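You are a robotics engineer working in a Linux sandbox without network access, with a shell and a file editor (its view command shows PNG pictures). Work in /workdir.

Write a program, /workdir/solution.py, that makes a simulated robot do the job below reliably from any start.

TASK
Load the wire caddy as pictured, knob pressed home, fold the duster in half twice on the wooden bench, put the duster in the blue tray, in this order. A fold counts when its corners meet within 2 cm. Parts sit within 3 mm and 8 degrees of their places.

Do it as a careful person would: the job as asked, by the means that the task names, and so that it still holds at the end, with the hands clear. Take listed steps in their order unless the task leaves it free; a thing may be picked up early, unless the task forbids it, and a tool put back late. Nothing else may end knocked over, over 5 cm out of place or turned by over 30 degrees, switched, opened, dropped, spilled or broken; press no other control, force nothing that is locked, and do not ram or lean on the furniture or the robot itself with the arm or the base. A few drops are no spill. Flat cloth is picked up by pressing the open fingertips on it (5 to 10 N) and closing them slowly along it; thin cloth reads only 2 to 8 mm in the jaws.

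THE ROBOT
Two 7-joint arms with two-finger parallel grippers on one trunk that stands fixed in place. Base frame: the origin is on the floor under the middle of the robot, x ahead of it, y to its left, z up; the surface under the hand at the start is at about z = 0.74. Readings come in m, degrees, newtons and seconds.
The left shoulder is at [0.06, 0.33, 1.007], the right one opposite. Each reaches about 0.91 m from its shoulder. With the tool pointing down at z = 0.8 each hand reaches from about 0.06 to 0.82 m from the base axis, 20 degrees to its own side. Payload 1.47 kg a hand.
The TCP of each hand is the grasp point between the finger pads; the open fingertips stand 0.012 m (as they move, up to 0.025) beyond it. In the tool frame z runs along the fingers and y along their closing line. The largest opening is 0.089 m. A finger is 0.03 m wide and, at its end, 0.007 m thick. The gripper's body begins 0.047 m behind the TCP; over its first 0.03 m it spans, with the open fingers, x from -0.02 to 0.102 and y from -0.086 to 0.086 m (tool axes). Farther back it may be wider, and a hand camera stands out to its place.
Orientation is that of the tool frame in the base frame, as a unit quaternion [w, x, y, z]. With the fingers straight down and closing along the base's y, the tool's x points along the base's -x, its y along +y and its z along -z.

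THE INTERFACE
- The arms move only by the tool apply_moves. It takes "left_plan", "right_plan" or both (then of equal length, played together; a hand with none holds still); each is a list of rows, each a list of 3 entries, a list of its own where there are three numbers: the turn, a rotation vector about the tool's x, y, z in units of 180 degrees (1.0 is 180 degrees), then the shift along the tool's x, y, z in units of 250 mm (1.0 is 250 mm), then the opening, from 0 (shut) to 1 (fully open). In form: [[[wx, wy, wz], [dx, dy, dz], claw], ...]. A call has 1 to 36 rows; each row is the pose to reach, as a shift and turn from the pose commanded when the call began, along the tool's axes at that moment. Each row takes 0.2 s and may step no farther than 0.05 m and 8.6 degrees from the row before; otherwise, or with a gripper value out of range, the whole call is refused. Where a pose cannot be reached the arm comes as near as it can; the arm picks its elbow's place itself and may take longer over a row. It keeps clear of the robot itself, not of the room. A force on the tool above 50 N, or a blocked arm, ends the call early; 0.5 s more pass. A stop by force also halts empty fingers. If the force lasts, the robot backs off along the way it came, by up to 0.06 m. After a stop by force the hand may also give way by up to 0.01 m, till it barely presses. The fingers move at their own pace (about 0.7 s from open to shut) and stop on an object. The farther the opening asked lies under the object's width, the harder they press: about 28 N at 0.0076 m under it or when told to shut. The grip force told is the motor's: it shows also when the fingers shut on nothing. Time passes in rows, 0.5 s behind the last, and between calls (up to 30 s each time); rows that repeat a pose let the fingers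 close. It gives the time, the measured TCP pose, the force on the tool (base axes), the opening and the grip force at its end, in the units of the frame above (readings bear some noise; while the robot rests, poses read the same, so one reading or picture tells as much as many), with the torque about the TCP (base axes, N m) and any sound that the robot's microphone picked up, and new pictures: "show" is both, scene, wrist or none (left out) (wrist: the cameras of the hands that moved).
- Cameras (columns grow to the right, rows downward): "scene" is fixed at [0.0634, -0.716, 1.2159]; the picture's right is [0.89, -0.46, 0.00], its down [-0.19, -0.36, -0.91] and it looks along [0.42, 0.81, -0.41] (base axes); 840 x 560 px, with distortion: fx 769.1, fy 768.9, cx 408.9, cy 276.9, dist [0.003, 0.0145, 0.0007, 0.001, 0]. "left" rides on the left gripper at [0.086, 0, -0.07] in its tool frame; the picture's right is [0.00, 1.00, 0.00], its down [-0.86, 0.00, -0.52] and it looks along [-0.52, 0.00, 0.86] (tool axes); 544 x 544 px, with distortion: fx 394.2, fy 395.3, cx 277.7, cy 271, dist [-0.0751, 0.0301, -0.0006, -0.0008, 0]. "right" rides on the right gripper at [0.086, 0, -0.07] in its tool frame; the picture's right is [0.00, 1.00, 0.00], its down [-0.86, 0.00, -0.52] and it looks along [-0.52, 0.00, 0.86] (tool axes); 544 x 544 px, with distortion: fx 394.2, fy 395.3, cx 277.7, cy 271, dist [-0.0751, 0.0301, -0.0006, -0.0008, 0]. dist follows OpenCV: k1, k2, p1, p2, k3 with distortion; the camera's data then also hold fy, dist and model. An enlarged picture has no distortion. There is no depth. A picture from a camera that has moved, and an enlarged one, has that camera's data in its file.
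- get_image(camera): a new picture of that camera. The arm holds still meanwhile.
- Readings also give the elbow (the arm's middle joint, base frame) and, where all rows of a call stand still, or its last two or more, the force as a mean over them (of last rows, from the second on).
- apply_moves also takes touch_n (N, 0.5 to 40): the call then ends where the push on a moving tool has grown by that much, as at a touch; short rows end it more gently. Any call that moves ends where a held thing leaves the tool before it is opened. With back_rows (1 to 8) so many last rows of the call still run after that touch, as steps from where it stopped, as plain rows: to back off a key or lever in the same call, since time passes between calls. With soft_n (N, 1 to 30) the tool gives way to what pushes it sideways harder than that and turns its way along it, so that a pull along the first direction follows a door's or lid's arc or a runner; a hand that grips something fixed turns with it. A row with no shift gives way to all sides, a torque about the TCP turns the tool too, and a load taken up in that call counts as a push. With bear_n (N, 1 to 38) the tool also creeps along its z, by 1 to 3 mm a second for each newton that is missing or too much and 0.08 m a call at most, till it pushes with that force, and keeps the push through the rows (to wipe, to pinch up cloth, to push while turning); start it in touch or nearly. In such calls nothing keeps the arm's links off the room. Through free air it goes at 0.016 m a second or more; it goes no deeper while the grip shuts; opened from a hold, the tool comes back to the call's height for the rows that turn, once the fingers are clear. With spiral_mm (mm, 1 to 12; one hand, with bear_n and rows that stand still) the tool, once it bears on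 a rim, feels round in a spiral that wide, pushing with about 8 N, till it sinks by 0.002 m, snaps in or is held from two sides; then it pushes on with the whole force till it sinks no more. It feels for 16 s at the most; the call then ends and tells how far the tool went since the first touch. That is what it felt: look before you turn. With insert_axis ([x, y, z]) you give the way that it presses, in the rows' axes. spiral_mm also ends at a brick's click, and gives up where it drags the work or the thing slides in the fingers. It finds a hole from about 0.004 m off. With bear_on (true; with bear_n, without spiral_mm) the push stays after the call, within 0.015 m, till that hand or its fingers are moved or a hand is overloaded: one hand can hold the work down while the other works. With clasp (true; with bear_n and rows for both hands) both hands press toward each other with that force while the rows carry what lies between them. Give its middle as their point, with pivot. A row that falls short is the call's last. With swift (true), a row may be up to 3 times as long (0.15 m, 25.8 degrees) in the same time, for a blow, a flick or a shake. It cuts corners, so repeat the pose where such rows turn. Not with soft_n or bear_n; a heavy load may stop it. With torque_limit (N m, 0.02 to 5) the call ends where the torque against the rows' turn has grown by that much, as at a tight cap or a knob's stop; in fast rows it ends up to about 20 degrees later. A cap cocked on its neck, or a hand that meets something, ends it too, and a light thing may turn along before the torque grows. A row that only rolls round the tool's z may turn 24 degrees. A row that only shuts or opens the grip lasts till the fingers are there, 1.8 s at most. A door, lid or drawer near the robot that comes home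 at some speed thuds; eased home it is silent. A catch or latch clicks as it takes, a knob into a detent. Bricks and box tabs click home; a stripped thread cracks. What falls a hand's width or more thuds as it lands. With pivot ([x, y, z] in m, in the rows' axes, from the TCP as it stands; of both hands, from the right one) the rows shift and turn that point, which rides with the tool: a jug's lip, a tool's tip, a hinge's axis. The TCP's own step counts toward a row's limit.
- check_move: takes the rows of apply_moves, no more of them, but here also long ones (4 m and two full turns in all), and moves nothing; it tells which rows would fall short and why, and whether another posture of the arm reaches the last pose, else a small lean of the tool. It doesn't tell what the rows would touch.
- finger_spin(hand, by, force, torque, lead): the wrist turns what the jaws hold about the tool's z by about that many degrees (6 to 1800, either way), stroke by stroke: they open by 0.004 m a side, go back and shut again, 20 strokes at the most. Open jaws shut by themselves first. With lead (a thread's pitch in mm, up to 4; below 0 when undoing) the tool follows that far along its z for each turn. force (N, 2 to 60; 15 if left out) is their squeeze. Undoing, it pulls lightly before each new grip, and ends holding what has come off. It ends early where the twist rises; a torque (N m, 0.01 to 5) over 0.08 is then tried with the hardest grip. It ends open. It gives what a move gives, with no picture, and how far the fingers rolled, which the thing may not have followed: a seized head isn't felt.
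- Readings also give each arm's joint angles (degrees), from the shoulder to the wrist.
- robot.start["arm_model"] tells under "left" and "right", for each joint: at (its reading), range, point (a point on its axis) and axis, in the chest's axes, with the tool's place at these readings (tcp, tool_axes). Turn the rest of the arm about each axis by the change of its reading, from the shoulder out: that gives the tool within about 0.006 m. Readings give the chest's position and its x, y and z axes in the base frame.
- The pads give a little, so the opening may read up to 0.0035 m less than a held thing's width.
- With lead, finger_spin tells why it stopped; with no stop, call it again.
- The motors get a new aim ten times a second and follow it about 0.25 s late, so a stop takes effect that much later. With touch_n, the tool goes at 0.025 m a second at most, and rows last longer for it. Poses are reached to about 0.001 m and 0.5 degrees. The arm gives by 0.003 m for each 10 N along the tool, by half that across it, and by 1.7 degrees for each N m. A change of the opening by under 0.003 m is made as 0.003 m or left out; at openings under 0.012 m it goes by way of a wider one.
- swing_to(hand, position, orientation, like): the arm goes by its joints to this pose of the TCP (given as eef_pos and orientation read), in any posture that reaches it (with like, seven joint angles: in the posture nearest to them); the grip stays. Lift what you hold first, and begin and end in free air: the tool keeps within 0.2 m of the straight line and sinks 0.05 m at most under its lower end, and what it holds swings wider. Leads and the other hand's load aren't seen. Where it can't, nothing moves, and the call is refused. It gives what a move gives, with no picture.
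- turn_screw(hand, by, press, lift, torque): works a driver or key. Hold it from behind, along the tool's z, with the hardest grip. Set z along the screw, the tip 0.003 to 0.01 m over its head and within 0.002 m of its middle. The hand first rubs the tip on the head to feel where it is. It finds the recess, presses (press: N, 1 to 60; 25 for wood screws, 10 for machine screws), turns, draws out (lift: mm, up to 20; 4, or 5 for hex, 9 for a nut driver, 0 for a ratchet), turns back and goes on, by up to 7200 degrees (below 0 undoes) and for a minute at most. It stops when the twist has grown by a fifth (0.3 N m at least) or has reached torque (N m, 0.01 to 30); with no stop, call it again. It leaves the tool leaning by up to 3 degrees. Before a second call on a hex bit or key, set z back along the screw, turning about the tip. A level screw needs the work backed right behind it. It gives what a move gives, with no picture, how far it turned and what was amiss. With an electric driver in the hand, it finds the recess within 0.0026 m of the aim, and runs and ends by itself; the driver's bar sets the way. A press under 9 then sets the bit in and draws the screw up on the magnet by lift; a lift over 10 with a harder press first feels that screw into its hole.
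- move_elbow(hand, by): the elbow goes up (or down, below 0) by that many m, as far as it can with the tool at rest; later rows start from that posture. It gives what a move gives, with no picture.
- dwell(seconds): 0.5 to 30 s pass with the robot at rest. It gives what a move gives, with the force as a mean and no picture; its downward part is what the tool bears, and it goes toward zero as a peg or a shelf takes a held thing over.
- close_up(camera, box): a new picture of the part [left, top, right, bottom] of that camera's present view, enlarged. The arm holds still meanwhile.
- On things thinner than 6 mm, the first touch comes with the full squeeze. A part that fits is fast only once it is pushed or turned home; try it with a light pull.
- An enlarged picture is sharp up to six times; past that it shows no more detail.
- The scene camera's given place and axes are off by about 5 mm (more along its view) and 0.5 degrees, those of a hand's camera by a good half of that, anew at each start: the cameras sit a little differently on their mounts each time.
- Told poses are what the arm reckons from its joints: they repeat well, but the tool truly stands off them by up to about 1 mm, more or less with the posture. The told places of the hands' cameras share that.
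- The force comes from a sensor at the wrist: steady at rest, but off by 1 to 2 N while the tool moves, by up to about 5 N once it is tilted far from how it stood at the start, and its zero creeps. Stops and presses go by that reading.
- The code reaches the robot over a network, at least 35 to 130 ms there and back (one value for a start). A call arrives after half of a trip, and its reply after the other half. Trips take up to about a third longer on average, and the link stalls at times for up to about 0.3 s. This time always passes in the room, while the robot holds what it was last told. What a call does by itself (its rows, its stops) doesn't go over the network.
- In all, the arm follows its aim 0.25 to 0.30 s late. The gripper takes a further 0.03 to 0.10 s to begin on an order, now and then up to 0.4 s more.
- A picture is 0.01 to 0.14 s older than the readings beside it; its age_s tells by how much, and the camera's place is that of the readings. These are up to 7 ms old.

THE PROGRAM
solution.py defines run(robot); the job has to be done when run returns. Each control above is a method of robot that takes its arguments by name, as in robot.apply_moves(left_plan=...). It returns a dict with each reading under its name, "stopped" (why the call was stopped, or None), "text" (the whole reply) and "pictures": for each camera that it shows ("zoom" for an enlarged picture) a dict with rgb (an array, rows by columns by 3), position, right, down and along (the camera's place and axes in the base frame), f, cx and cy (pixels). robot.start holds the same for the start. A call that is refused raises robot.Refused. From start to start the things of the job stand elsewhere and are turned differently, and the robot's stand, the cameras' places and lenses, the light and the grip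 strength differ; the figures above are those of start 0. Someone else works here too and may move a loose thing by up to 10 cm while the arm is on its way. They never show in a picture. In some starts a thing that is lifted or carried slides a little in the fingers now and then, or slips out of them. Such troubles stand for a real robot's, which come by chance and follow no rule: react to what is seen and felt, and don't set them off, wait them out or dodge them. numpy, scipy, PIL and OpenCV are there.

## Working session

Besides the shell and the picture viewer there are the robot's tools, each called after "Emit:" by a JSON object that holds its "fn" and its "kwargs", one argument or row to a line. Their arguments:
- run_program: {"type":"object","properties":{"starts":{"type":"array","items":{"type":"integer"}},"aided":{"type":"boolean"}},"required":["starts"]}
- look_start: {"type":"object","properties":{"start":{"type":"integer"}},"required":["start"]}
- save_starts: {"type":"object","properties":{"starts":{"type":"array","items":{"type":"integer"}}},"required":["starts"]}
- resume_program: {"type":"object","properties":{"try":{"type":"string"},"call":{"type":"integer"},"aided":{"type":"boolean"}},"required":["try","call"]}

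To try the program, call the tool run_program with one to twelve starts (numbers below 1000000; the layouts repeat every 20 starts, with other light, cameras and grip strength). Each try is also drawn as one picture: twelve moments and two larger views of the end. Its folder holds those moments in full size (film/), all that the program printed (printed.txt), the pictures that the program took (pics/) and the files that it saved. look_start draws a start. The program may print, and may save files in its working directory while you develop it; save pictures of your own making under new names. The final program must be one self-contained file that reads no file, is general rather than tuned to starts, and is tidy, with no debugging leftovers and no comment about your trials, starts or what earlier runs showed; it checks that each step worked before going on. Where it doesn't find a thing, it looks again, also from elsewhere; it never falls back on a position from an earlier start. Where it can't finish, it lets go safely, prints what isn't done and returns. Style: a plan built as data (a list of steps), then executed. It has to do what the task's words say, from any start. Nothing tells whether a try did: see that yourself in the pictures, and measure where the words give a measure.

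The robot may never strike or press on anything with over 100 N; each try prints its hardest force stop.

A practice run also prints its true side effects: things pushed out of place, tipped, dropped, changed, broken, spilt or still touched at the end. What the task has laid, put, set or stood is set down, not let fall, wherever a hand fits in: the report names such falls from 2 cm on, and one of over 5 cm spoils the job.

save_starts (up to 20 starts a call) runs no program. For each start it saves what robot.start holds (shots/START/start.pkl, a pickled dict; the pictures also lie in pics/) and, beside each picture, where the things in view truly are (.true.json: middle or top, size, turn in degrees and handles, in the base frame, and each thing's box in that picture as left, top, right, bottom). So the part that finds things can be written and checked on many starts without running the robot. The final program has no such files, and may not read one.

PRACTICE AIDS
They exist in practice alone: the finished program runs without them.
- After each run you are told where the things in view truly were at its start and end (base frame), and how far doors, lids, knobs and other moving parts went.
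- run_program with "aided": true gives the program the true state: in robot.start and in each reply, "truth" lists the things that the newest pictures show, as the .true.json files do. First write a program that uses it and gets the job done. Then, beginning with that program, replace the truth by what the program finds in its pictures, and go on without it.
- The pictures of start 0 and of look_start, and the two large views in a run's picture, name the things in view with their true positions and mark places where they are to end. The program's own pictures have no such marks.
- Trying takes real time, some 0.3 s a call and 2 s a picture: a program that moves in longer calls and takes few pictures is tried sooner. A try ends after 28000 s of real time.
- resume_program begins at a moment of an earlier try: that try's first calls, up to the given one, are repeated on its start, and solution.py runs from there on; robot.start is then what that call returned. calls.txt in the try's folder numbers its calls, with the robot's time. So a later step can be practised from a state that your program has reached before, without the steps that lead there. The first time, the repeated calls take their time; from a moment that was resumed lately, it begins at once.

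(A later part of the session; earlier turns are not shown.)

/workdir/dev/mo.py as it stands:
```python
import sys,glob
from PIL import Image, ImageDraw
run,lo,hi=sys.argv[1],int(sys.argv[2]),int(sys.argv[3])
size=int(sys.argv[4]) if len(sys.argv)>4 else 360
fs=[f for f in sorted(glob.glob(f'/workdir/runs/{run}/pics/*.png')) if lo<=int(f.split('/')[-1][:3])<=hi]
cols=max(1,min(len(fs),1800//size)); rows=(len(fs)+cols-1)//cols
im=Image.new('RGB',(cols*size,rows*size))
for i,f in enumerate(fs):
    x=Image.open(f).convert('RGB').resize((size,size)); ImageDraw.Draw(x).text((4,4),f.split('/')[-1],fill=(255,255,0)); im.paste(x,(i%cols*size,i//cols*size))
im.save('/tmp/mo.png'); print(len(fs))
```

View /workdir/runs/064_start457/film.png

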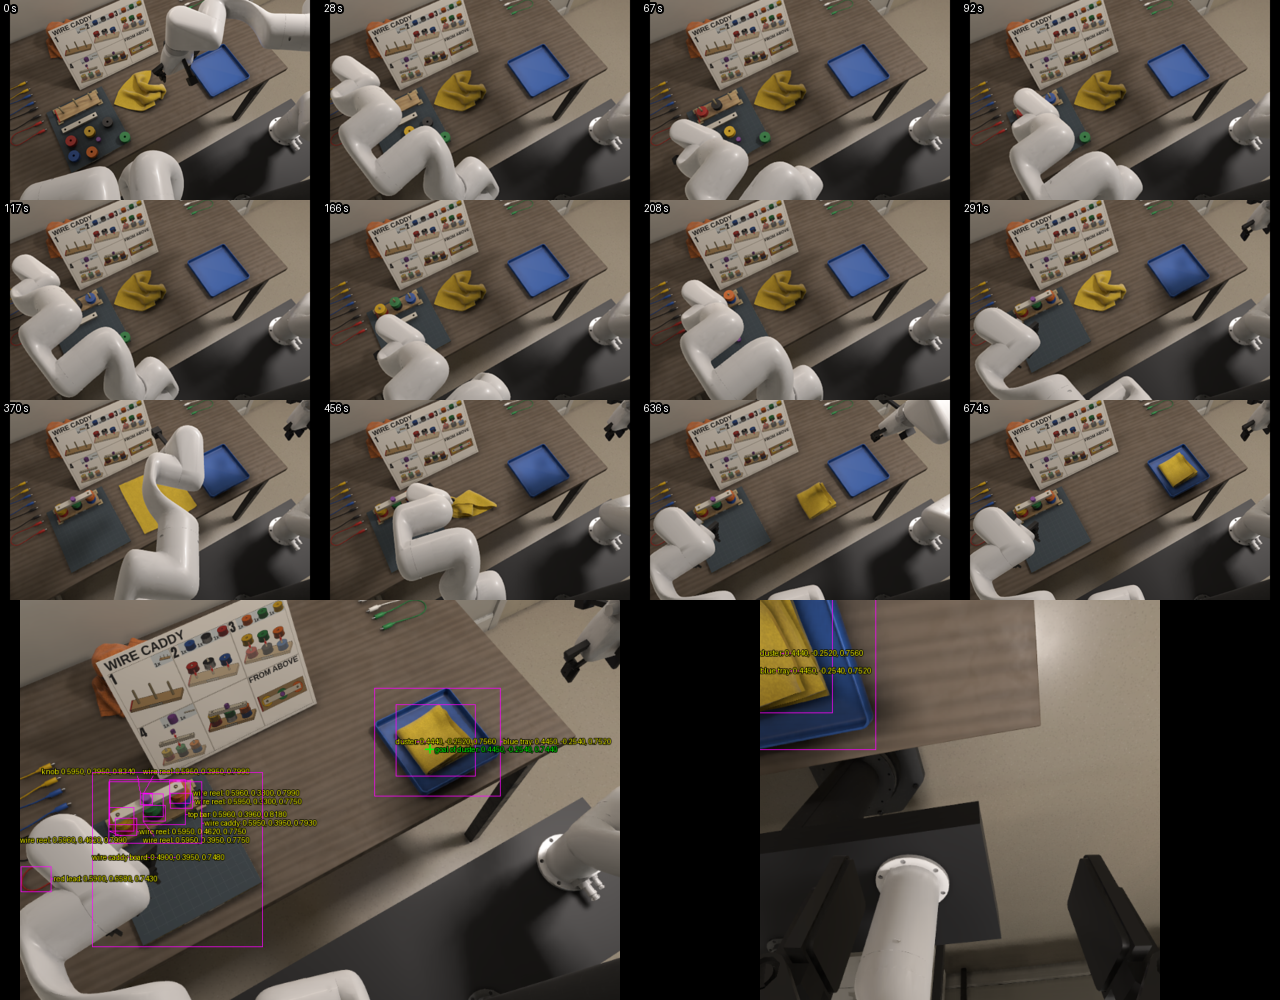

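```bash
cd /workdir; python3 dev/mo.py 064_start457 255 394 300; sed -n 218,245p runs/064_start457/calls.txt | tr '\n' ';'; sed -n 305,330p runs/064_start457/calls.txt | tr '\n' ';'
```

```text
33
218 402.4 s swing_to;219 405.5 s apply_moves;220 405.5 s get_image;221 408.7 s apply_moves;222 408.8 s get_image;223 409.9 s apply_moves;224 411.5 s apply_moves;225 412.7 s apply_moves;226 415.5 s apply_moves;227 421.5 s apply_moves;228 424.6 s apply_moves;229 424.6 s get_image;230 427.2 s apply_moves;231 428.8 s apply_moves;232 431.0 s apply_moves;233 432.8 s apply_moves;234 433.6 s apply_moves;235 434.6 s swing_to;236 434.6 s get_image;237 436.0 s apply_moves;238 436.0 s get_image;239 436.4 s get_image;240 436.8 s get_image;241 437.3 s get_image;242 440.4 s apply_moves;243 440.4 s get_image;244 441.6 s apply_moves;245 443.2 s apply_moves;305 600.5 s apply_moves;306 601.3 s apply_moves;307 603.7 s swing_to;308 606.7 s apply_moves;309 606.8 s get_image;310 610.0 s apply_moves;311 610.1 s get_image;312 611.2 s apply_moves;313 612.8 s apply_moves;314 614.0 s apply_moves;315 616.9 s apply_moves;316 617.9 s apply_moves;317 621.0 s apply_moves;318 621.0 s get_image;319 623.5 s apply_moves;320 625.1 s apply_moves;321 627.3 s apply_moves;322 629.2 s apply_moves;323 629.3 s get_image;324 629.6 s get_image;325 633.4 s apply_moves;326 636.2 s apply_moves;327 636.2 s get_image;328 640.0 s apply_moves;329 640.1 s get_image;330 641.2 s apply_moves;
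```

View /tmp/mo.png

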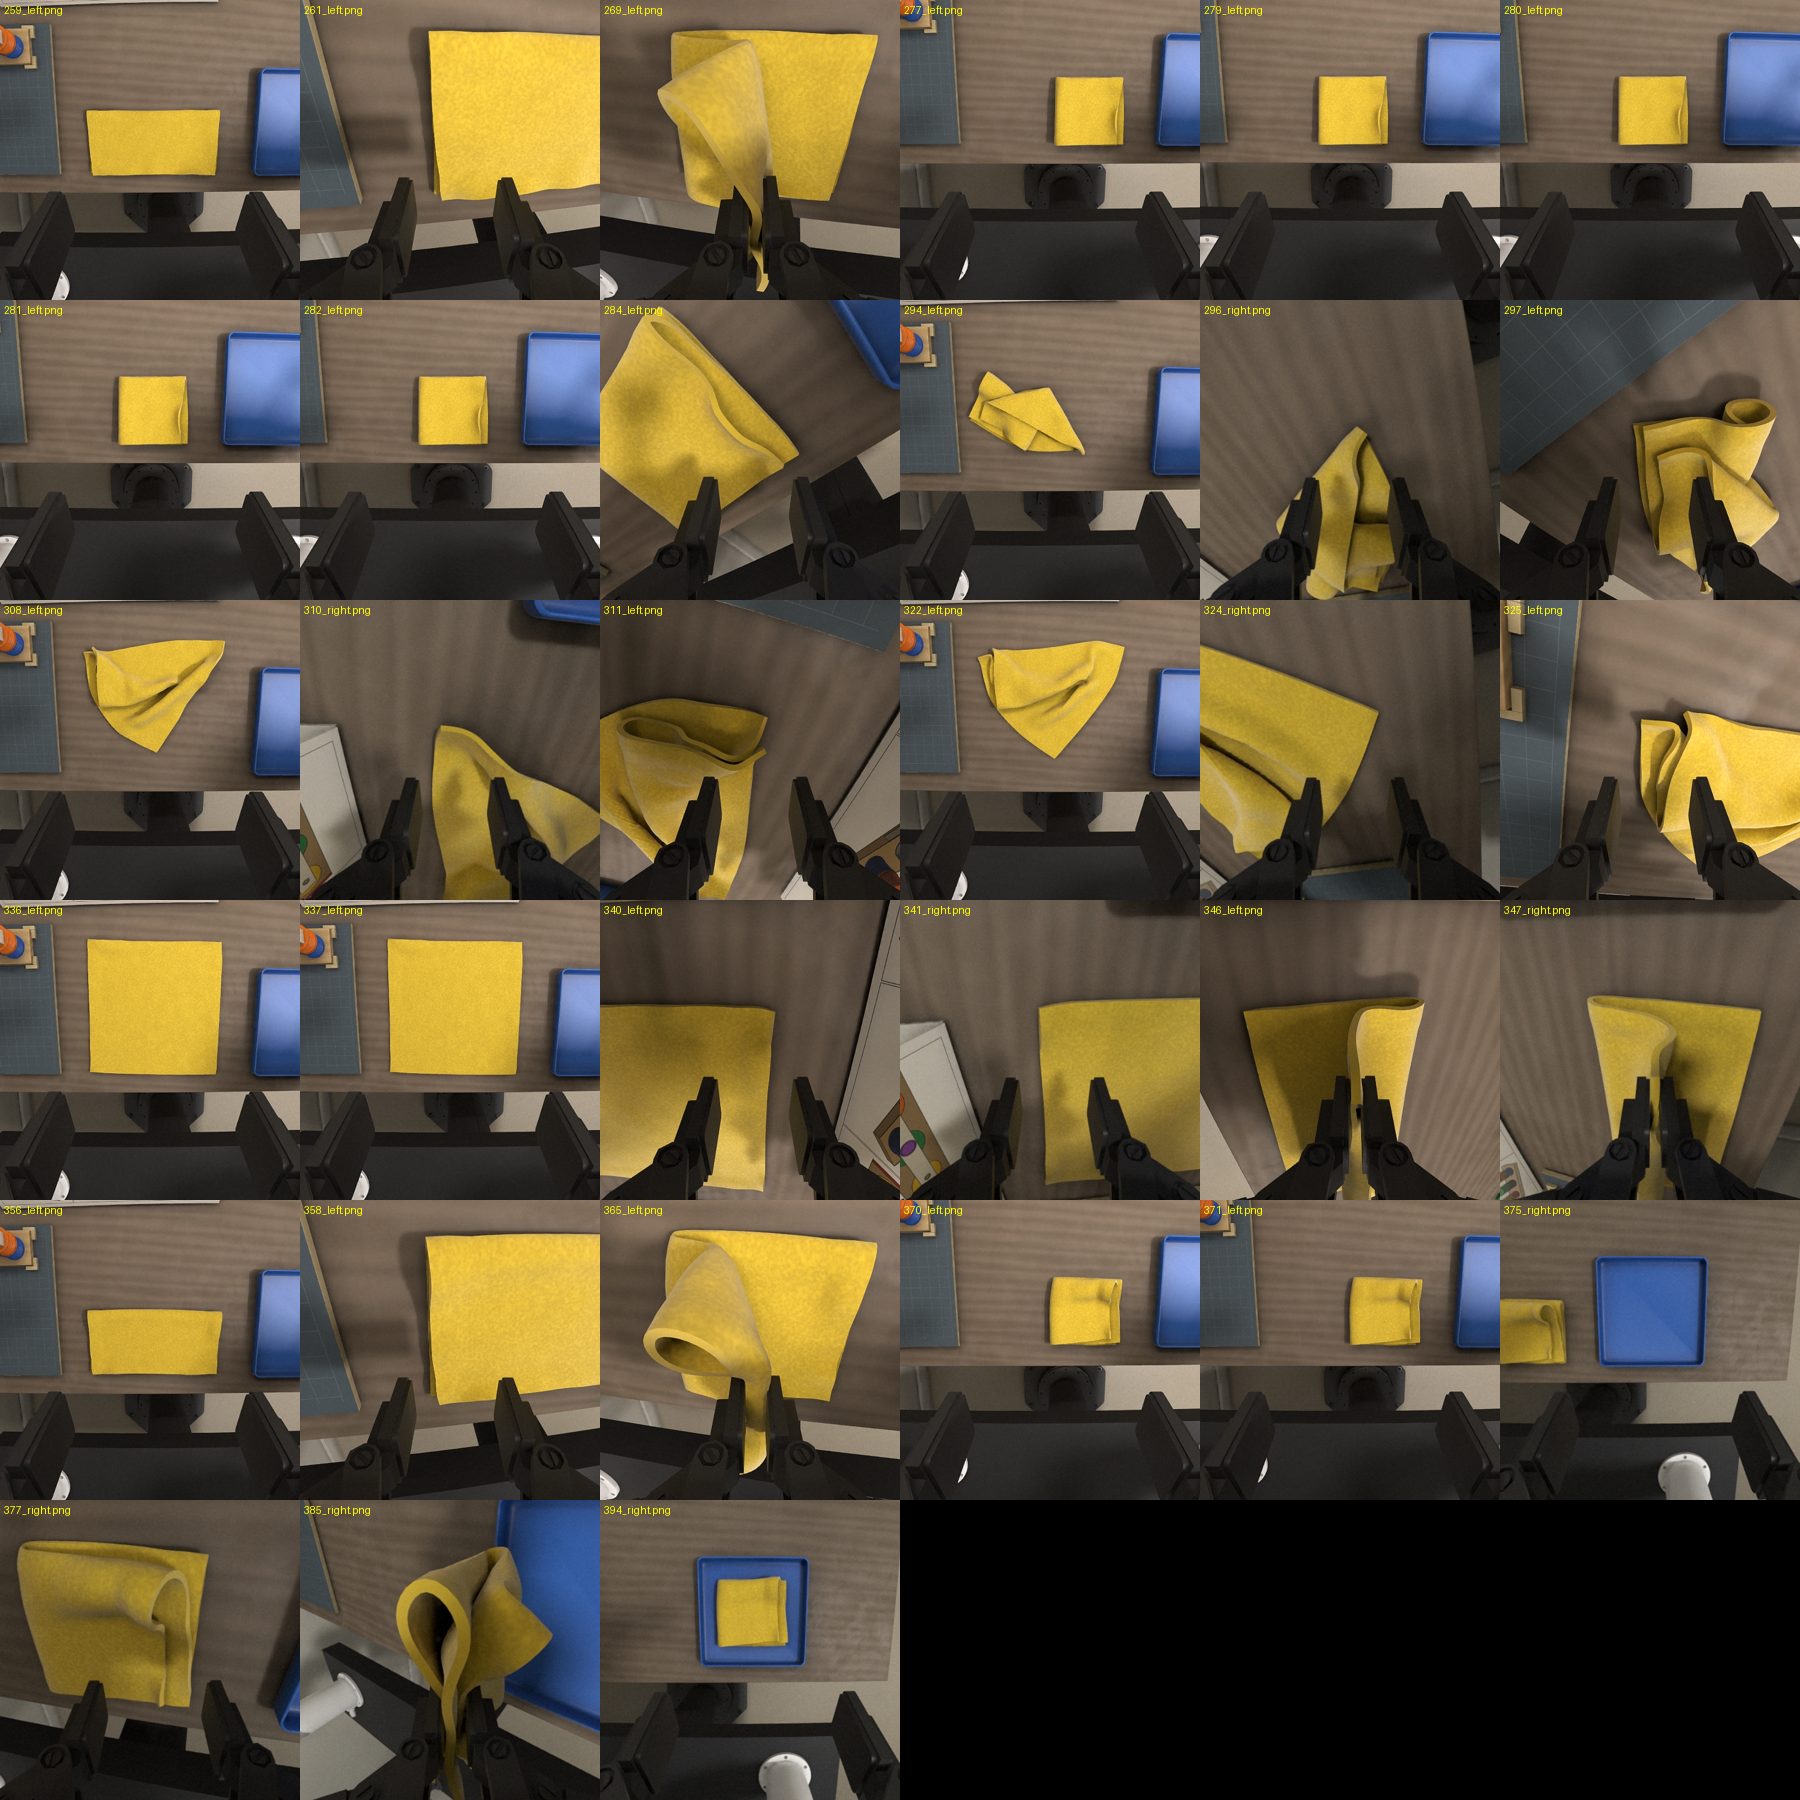

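```bash
cd /workdir/dev; cat off.py; cat src/40_rig.py; sed -n 1,150p src/20_view.py
```

```text
import json,glob,numpy as np
from PIL import Image
from sol import *
def pic(run,n):
    f=glob.glob(f'/workdir/runs/{run}/pics/{n:03d}_*.png') if isinstance(n,int) else [f'/workdir/runs/{run}/pics/{n}.png']
    p=json.load(open(f[0][:-4]+'.json')); p=p.get('camera',p) if not 'f' in p else p
    p['rgb']=np.array(Image.open(f[0]).convert('RGB')); p['side']=f[0][:-4].split('_')[-1]; return p
_c={}
def calib(run,side):
    if (run,side) not in _c:
        fs=sorted(glob.glob(f'/workdir/runs/{run}/pics/*_{side}.png'))
        a,b=pic(run,fs[1].split('/')[-1][:-4]),pic(run,'000_'+side)
        _c[run,side]=find_mount([a,b]),white_balance(a['rgb'])
    return _c[run,side]
def view(run,n,width=FULL_WIDTH,board=None):
    p=pic(run,n); m,g=calib(run,p['side'])
    axes=Rotation.from_matrix(np.array([p['right'],p['down'],p['along']]).T@CAMERA_AXES.T).as_matrix()
    return View(p,Pose(np.array(p['position'])-axes@CAMERA_AT,axes),m,width,g,board)
# ---------------------------------------------------------------- the arms

ROW_STEP, ROW_TURN, CALL_ROWS = 0.045, 8.0, 36
SHOULDER_Z, ARM_LENGTH = 1.007, 0.648
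SHOULDER_RANGE, FOREARM_RANGE = (-80, 45), 100
PARKED = {"left": Pose([0.33, 0.47, 1.02], tool_axes(-150)), "right": Pose([0.33, -0.47, 1.02], tool_axes(-190))}


def bearing(side, at):
    """The heading from the shoulder to a point."""
    return heading(at[:2] - SHOULDERS[side])


def wrist_roll(side, pose):
    """About how far the wrist is rolled from the middle of its range."""
    return wrap(yaw_and_lean(pose.axes)[0] - bearing(side, pose.at) + 180)


def wrist_yaw(side, pose):
    """The pose's yaw, counted so that the wrist's stop does not lie between any two yaws."""
    return bearing(side, pose.at) - 180 + wrist_roll(side, pose)


def usual_posture(side, pose):
    """Joint angles near those that reach the pose with the elbow up."""
    mirror = 1 if side == "left" else -1
    return [float(angle) for angle in (-mirror * bearing(side, pose.at), -20, 0, 118, 0, 82,
                                       mirror * wrist_roll(side, pose))]


def along_fingers(pose, distance):
    return pose.moved(pose.axes[:, 2] * distance)


def wrist_span(side, pose):
    """From the shoulder to the wrist's middle, which stands off the tool's axis toward the shoulder."""
    shoulder = along_fingers(pose, -0.247).into(point(SHOULDERS[side], SHOULDER_Z))
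    return np.hypot(shoulder[2], length(shoulder[:2]) - 0.076)


def strain(side, pose):
    """How far the wrist would lie too near to the shoulder or too far from it."""
    span = wrist_span(side, pose)
    return max(0.0, 0.135 - span, span - (ARM_LENGTH - 0.010))


def in_reach(side, pose):
    """The pose, drawn level toward the shoulder as far as the arm's length demands."""
    excess = max(0.0, wrist_span(side, pose) - (ARM_LENGTH - 0.005))
    return pose.moved(1.05 * excess * unit(point(SHOULDERS[side] - pose.at[:2], 0)))


def between(side, start, end, share):
    leans = [yaw_and_lean(pose.axes)[1] for pose in (start, end)]
    yaws = [wrist_yaw(side, pose) for pose in (start, end)]
    return Pose(start.at + share * (end.at - start.at),
                tool_axes(yaws[0] + share * (yaws[1] - yaws[0]), leans[0] + share * (leans[1] - leans[0])))


def rows_needed(side, start, end, step):
    swept = np.hypot(wrist_yaw(side, end) - wrist_yaw(side, start),
                     length(yaw_and_lean(end.axes)[1] - yaw_and_lean(start.axes)[1]))
    count = max(1, int(np.ceil(max(length(end.at - start.at) / step, swept / ROW_TURN))))
    while True:
        axes = [between(side, start, end, k / count).axes for k in range(count + 1)]
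        if all(length(turn_vector(a.T @ b)) < ROW_TURN + 0.3 for a, b in zip(axes, axes[1:])):
            return count
        count += 1


def camera_over(target, distance, yaw, slant=0.0):
    """The tool pose from which the hand's camera looks at the target, slanted from the vertical."""
    axes = turn(Z * yaw) @ turn(Y * (31.2 - slant)) @ DOWN
    return Pose(np.array(target) - axes @ (CAMERA_AXES[:, 2] * distance + CAMERA_AT), axes)


class Rig:
    """The two arms and their cameras, commanded by poses in the base frame."""

    def __init__(self, robot):
        self.robot, self.state = robot, robot.start
        self.opening = {side: FULL_WIDTH for side in SHOULDERS}
        self.mounts, self.gains = {}, {}
        self.sounds = ""

    def pose(self, side):
        w, x, y, z = self.state[side + "_orientation"]
        return Pose(self.state[side + "_eef_pos"], Rotation.from_quat([x, y, z, w]).as_matrix())

    def width(self, side):
        return self.state[side + "_gripper_width"]

    def force(self, side):
        return np.array(self.state[side + "_ft_force"])

    def row(self, side, pose, opening):
        shift = self.pose(side).inverse() * pose
        return [(turn_vector(shift.axes) / 180).tolist(), (shift.at / 0.25).tolist(),
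                float(np.clip(opening / FULL_WIDTH, 0, 1))]

    def apply(self, plans, options):
        self.state = self.robot.apply_moves(**plans, **options)
        self.sounds += str(self.state.get("heard", ""))

    def rows_through(self, ways, step):
        """Each hand's poses row by row, and for each row the number of the waypoint it leads to."""
        tracks, leads = {side: [self.pose(side)] for side in ways}, []
        for index, goals in enumerate(zip(*([in_reach(side, goal) for goal in way] for side, way in ways.items()))):
            count = max(rows_needed(side, tracks[side][-1], goal, step) for side, goal in zip(ways, goals))
            for side, goal in zip(ways, goals):
                start = tracks[side][-1]
                tracks[side] += [between(side, start, goal, k / count) for k in range(1, count + 1)]
            leads += [index] * count
        return {side: track[1:] for side, track in tracks.items()}, leads

    def play(self, ways, step=ROW_STEP, **options):
        """Moves the hands together through their waypoints. True if nothing stopped them."""
        for _ in range(6):
            tracks, leads = self.rows_through(ways, step)
            plans = {side + "_plan": [self.row(side, pose, self.opening[side]) for pose in track[:CALL_ROWS]]
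                     for side, track in tracks.items()}
            self.apply(plans, options)
            if self.state["stopped"] or len(leads) <= CALL_ROWS:
                break
            ways = {side: way[leads[CALL_ROWS]:] for side, way in ways.items()}
        return not self.state["stopped"]

    def move(self, side, *way, **options):
        return self.play({side: way}, **options)

    def is_at(self, side, goal, within=0.004):
        pose = self.pose(side)
        return length(pose.at - goal.at) < within and length(turn_vector(pose.axes.T @ goal.axes)) < within * 750

    def way_over(self, side, goal, height):
        """Waypoints that go up to the height, across, and down to the goal."""
        here = self.pose(side)
        return ([here.at_height(height)] * bool(here.at[2] < height - 0.002)
                + [goal.at_height(height)] * bool(goal.at[2] < height - 0.002) + [goal])

    def rise(self, side, height):
        """Lifts a hand that is still low; where its arm would meet the trunk, it goes upright and outward first."""
        for _ in range(2):
            here = self.pose(side)
            if here.at[2] < height - 0.02:
                self.move(side, here.at_height(height))
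            here = self.pose(side)
            if here.at[2] < height - 0.02:
                self.move(side, Pose(here.at + [0.02, 0, 0.04], tool_axes(yaw_and_lean(here.axes)[0])))

    def travel(self, side, goal, height, within=0.004):
        if length(in_reach(side, goal).at - goal.at) > within:
            raise Setback(f"{np.round(goal.at, 2)} is too far for the {side} hand")
        if not self.move(side, *self.way_over(side, goal, height)):
            raise Setback(f"the {side} hand was stopped on its way ({self.state['stopped']})")
        if not self.is_at(side, goal, within):
            self.move(side, goal)
            if not self.is_at(side, goal, within):
                raise Setback(f"the {side} hand does not reach {np.round(goal.at, 2)}")

    def reaches(self, side, *way):
        track = self.rows_through({side: way}, 0.2)[0][side]
        rows = [self.row(side, pose, self.opening[side]) for pose in track[::-1][::1 + len(track) // CALL_ROWS][::-1]]
        return "fall short" not in self.robot.check_move(**{side + "_plan": rows})["text"]

    def swing(self, side, goal):
        """Brings the arm to the goal in its usual posture."""
        x, y, z, w = Rotation.from_matrix(goal.axes).as_quat().tolist()
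        try:
            self.state = self.robot.swing_to(hand=side, position=goal.at.tolist(), orientation=[w, x, y, z],
                                             like=usual_posture(side, goal))
        except self.robot.Refused:
            self.move(side, goal)

    def unwind(self, side, free):
        """If the shoulder or the forearm has wound up, restores the arm's usual posture at a pose in free air."""
        shoulder, forearm = self.state[side + "_joint angles"][0:5:4]
        if not SHOULDER_RANGE[0] < shoulder < SHOULDER_RANGE[1] or abs(forearm) > FOREARM_RANGE:
            self.move(side, free)
            self.swing(side, free)

    def fingers(self, openings, shifts=None, **options):
        """Runs the fingers through lists of openings, the hands still or shifted by as many vectors."""
        shifts = shifts or {side: np.zeros((len(widths), 3)) for side, widths in openings.items()}
        plans = {side + "_plan": [self.row(side, self.pose(side).moved(shift), width)
                                  for width, shift in zip(widths, shifts[side])] for side, widths in openings.items()}
        self.opening.update({side: widths[-1] for side, widths in openings.items()})
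        self.apply(plans, options)

    def picture(self, side):
        """A new picture; it is taken again while the camera's exposure still burns out the colours."""
        for _ in range(3):
            picture = self.robot.get_image(camera=side)["pictures"][side]
            if ((picture["rgb"].max(2) > 252) & (picture["rgb"].min(2) < 170)).mean() < 0.07:
                break
        return picture

    def calibrate(self, side):
        """Learns the camera's mount and colour cast; the hand is open and looks at the bench."""
        picture = self.picture(side)
        self.mounts[side] = find_mount([picture, self.robot.start["pictures"][side]])
        self.gains[side] = white_balance(picture["rgb"])

    def look(self, side, holding=False, board=None):
        picture = self.picture(side)
        told = np.array([picture["right"], picture["down"], picture["along"]]).T
        tool = Pose(self.pose(side).at, Rotation.from_matrix(told @ CAMERA_AXES.T).as_matrix())
        return View(picture, tool, self.mounts[side], None if holding else self.width(side), self.gains[side], board)


# ---------------------------------------------------------------- pictures

BENCH_CHROMA = np.array([0.28, 0.0])


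def chroma_of(rgb):
    """Warmth and greenness of each pixel; shade changes neither."""
    r, g, b = np.moveaxis(np.log(rgb + 2.0), -1, 0)
    return np.stack([r - b, g - (r + b) / 2], -1)


def white_balance(rgb):
    """Channel gains that give the bench, the commonest brownish thing in view, its usual colour."""
    pixels = cv2.blur(rgb.astype(np.float32), (5, 5))[::4, ::4].reshape(-1, 3)
    pixels = pixels[(pixels[:, 1] > 50) & (pixels[:, 1] < 150)]
    chroma, centre = chroma_of(pixels), BENCH_CHROMA
    near = np.ones(len(pixels), bool)
    for radius in (0.25, 0.2, 0.12, 0.08, 0.06):
        closer = length(chroma - centre) < radius
        if closer.sum() > 50:
            near, centre = closer, np.median(chroma[closer], 0)
    warm, green = BENCH_CHROMA - centre
    gain = np.exp([warm / 2, green, -warm / 2])
    return (gain * 88 / np.median(pixels[near, 1] * gain[1])).astype(np.float32)


def sample(image, uv):
    flat = np.asarray(uv, np.float32).reshape(-1, uv.shape[-2], 2)
    values = cv2.remap(image, flat[..., 0], flat[..., 1], cv2.INTER_LINEAR, borderValue=0)
    return values.reshape(uv.shape[:-1] + image.shape[2:])


class View:
    """A hand camera's picture, with the camera's place and the fingers masked out."""

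    def __init__(self, picture, tool, mount, width, gain, board=None):
        self.tool, self.camera, self.board = tool, tool * mount, board
        self.focal = np.array([picture["f"], picture["fy"]])
        self.centre = np.array([picture["cx"], picture["cy"]])
        self.distortion = np.array(picture["dist"], float)
        self.rgb = cv2.GaussianBlur(picture["rgb"].astype(np.float32) * gain, (0, 0), 0.7)
        smooth = cv2.GaussianBlur(self.rgb, (0, 0), 1.0)
        self.hue, self.saturation, self.value = cv2.split(cv2.cvtColor(smooth, cv2.COLOR_RGB2HSV))
        self.warmth, self.greenness = np.moveaxis(chroma_of(smooth), -1, 0)
        relative = np.log(smooth + 15)
        across, down = (cv2.Sobel(relative, cv2.CV_32F, *order) / 8 for order in ((1, 0), (0, 1)))
        self.grain = np.dstack([(across ** 2 - down ** 2).sum(2), (2 * across * down).sum(2)])
        self.free = np.zeros(self.hue.shape, np.float32)
        self.free[4:-4, 4:-4] = 1
        if width is not None:
            for low, high in finger_boxes(width):
                self.hide(tool.out(box_corners(np.subtract(low, 0.0008), np.add(high, 0.0008))))

    def hide(self, points):
        cv2.fillConvexPoly(self.free, cv2.convexHull(np.int32(self.project(points))), 0)

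    def project(self, points):
        local = self.camera.into(points)
        xy = np.clip(local[..., :2] / np.maximum(local[..., 2:], 1e-3), -1.5, 1.5)
        x, y, r = xy[..., 0], xy[..., 1], (xy ** 2).sum(-1)
        k1, k2, p1, p2, k3 = self.distortion
        radial = 1 + r * (k1 + r * (k2 + r * k3))
        return self.centre + self.focal * np.stack([x * radial + 2 * p1 * x * y + p2 * (r + 2 * x * x),
                                                    y * radial + 2 * p2 * x * y + p1 * (r + 2 * y * y)], -1)

    def on_plane(self, uv, z):
        """Where the rays through these pixels meet the level plane at height z."""
        flat = ((np.asarray(uv, float) - self.centre) / self.focal).reshape(-1, 1, 2)
        xy = cv2.undistortPoints(flat, np.eye(3), self.distortion).reshape(np.shape(uv))
        rays = np.concatenate([xy, np.ones_like(xy[..., :1])], -1) @ self.camera.axes.T
        return self.camera.at + rays * (z - self.camera.at[2]) / np.minimum(rays[..., 2:], -1e-3)

    def sees(self, points):
        """Which points are in the picture, and behind neither the fingers nor the board's edge."""
        seen = sample(self.free, self.project(points)) > 0.5
        if self.board is None:
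            return seen
        eye, points = self.board.into(self.camera.at), self.board.into(points)
        crossing = eye + (points - eye) * eye[2] / (eye[2] - points[:, 2:])
        return seen & ((points[:, 2] > -0.002) | np.any(abs(crossing[:, :2]) > BOARD_HALF, 1))

    def coloured(self, hue, spread, saturation, value=25):
        return ((abs(wrap(self.hue - hue)) < spread) & (self.saturation > saturation) & (self.value > value))


class Map:
    """A square piece of a level plane as one view shows it; rows run along x, columns along y."""

    def __init__(self, view, middle, half, z, cell):
        self.cell, self.z = cell, z
        self.origin = np.array(middle[:2]) - half
        steps = np.arange(0, 2 * half, cell)
        self.points = np.stack(np.broadcast_arrays(self.origin[0] + steps[:, None], self.origin[1] + steps, z), -1)
        self.uv = view.project(self.points)
        self.seen = sample(view.free, self.uv) > 0.5

    def of(self, image):
        return sample(image.astype(np.float32), self.uv) * self.seen

    def disc(self, radius):
        size = 2 * int(round(radius / self.cell)) + 1
        return cv2.getStructuringElement(cv2.MORPH_ELLIPSE, (size, size))

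    def patches(self, mask, thinnest=0.0, gaps=0.0):
        """The outlines of the mask's connected patches, as xy points, the largest first."""
        mask = cv2.morphologyEx(np.uint8(mask), cv2.MORPH_CLOSE, self.disc(gaps / 2))
        mask = cv2.morphologyEx(mask, cv2.MORPH_OPEN, self.disc(thinnest / 2))
        found = cv2.findContours(mask, cv2.RETR_EXTERNAL, cv2.CHAIN_APPROX_NONE)[0]
        return [self.origin + outline[:, 0, ::-1] * self.cell
                for outline in sorted(found, key=cv2.contourArea, reverse=True) if len(outline) > 8]


def area_of(outline):
    return cv2.contourArea(np.float32(outline))


def rectangle_of(outline):
    """Middle, heading of the long side, and (long, short) size of the smallest rectangle round xy points."""
    middle, size, angle = cv2.minAreaRect(np.float32(outline * 1000))
    return np.array(middle) / 1000, angle + 90 * (size[1] > size[0]), np.array(sorted(size)[::-1]) / 1000


# ---------------------------------------------------------------- fitting known shapes to edges
# A shape is a function of the eye's place in the shape's own frame. It gives the edges that
# show from there, as an array of (point, direction) pairs.

def line_edge(start, end, count):
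    start, end = np.array(start, float), np.array(end, float)
    return np.stack([np.linspace(start, end, count), np.tile(unit(end - start), (count, 1))], 1)


def ring_edge(centre, radius, count):
    angles = np.arange(count) * 2 * np.pi / count
    spokes = np.stack([np.cos(angles), np.sin(angles), 0 * angles], 1)
    return np.stack([centre + radius * spokes, np.cross(Z, spokes)], 1)


def hole_edge(centre, radius):
    return ring_edge(centre, radius, 14) * [[1], [-1]]


def rim_edge(z, radius, count, eye, whole):
    """A drum's rim: all of it, or the arc on the eye's side."""
    ring = ring_edge(Z * z, radius, count)
    return ring if whole else ring[ring[:, 0, :2] @ eye[:2] > radius ** 2]


def flank_edges(centre, radius, low, high, count, eye):
    side = unit(np.cross(Z, eye - centre)) * radius
    return [line_edge(centre + side + Z * high, centre + side + Z * low, count),
```

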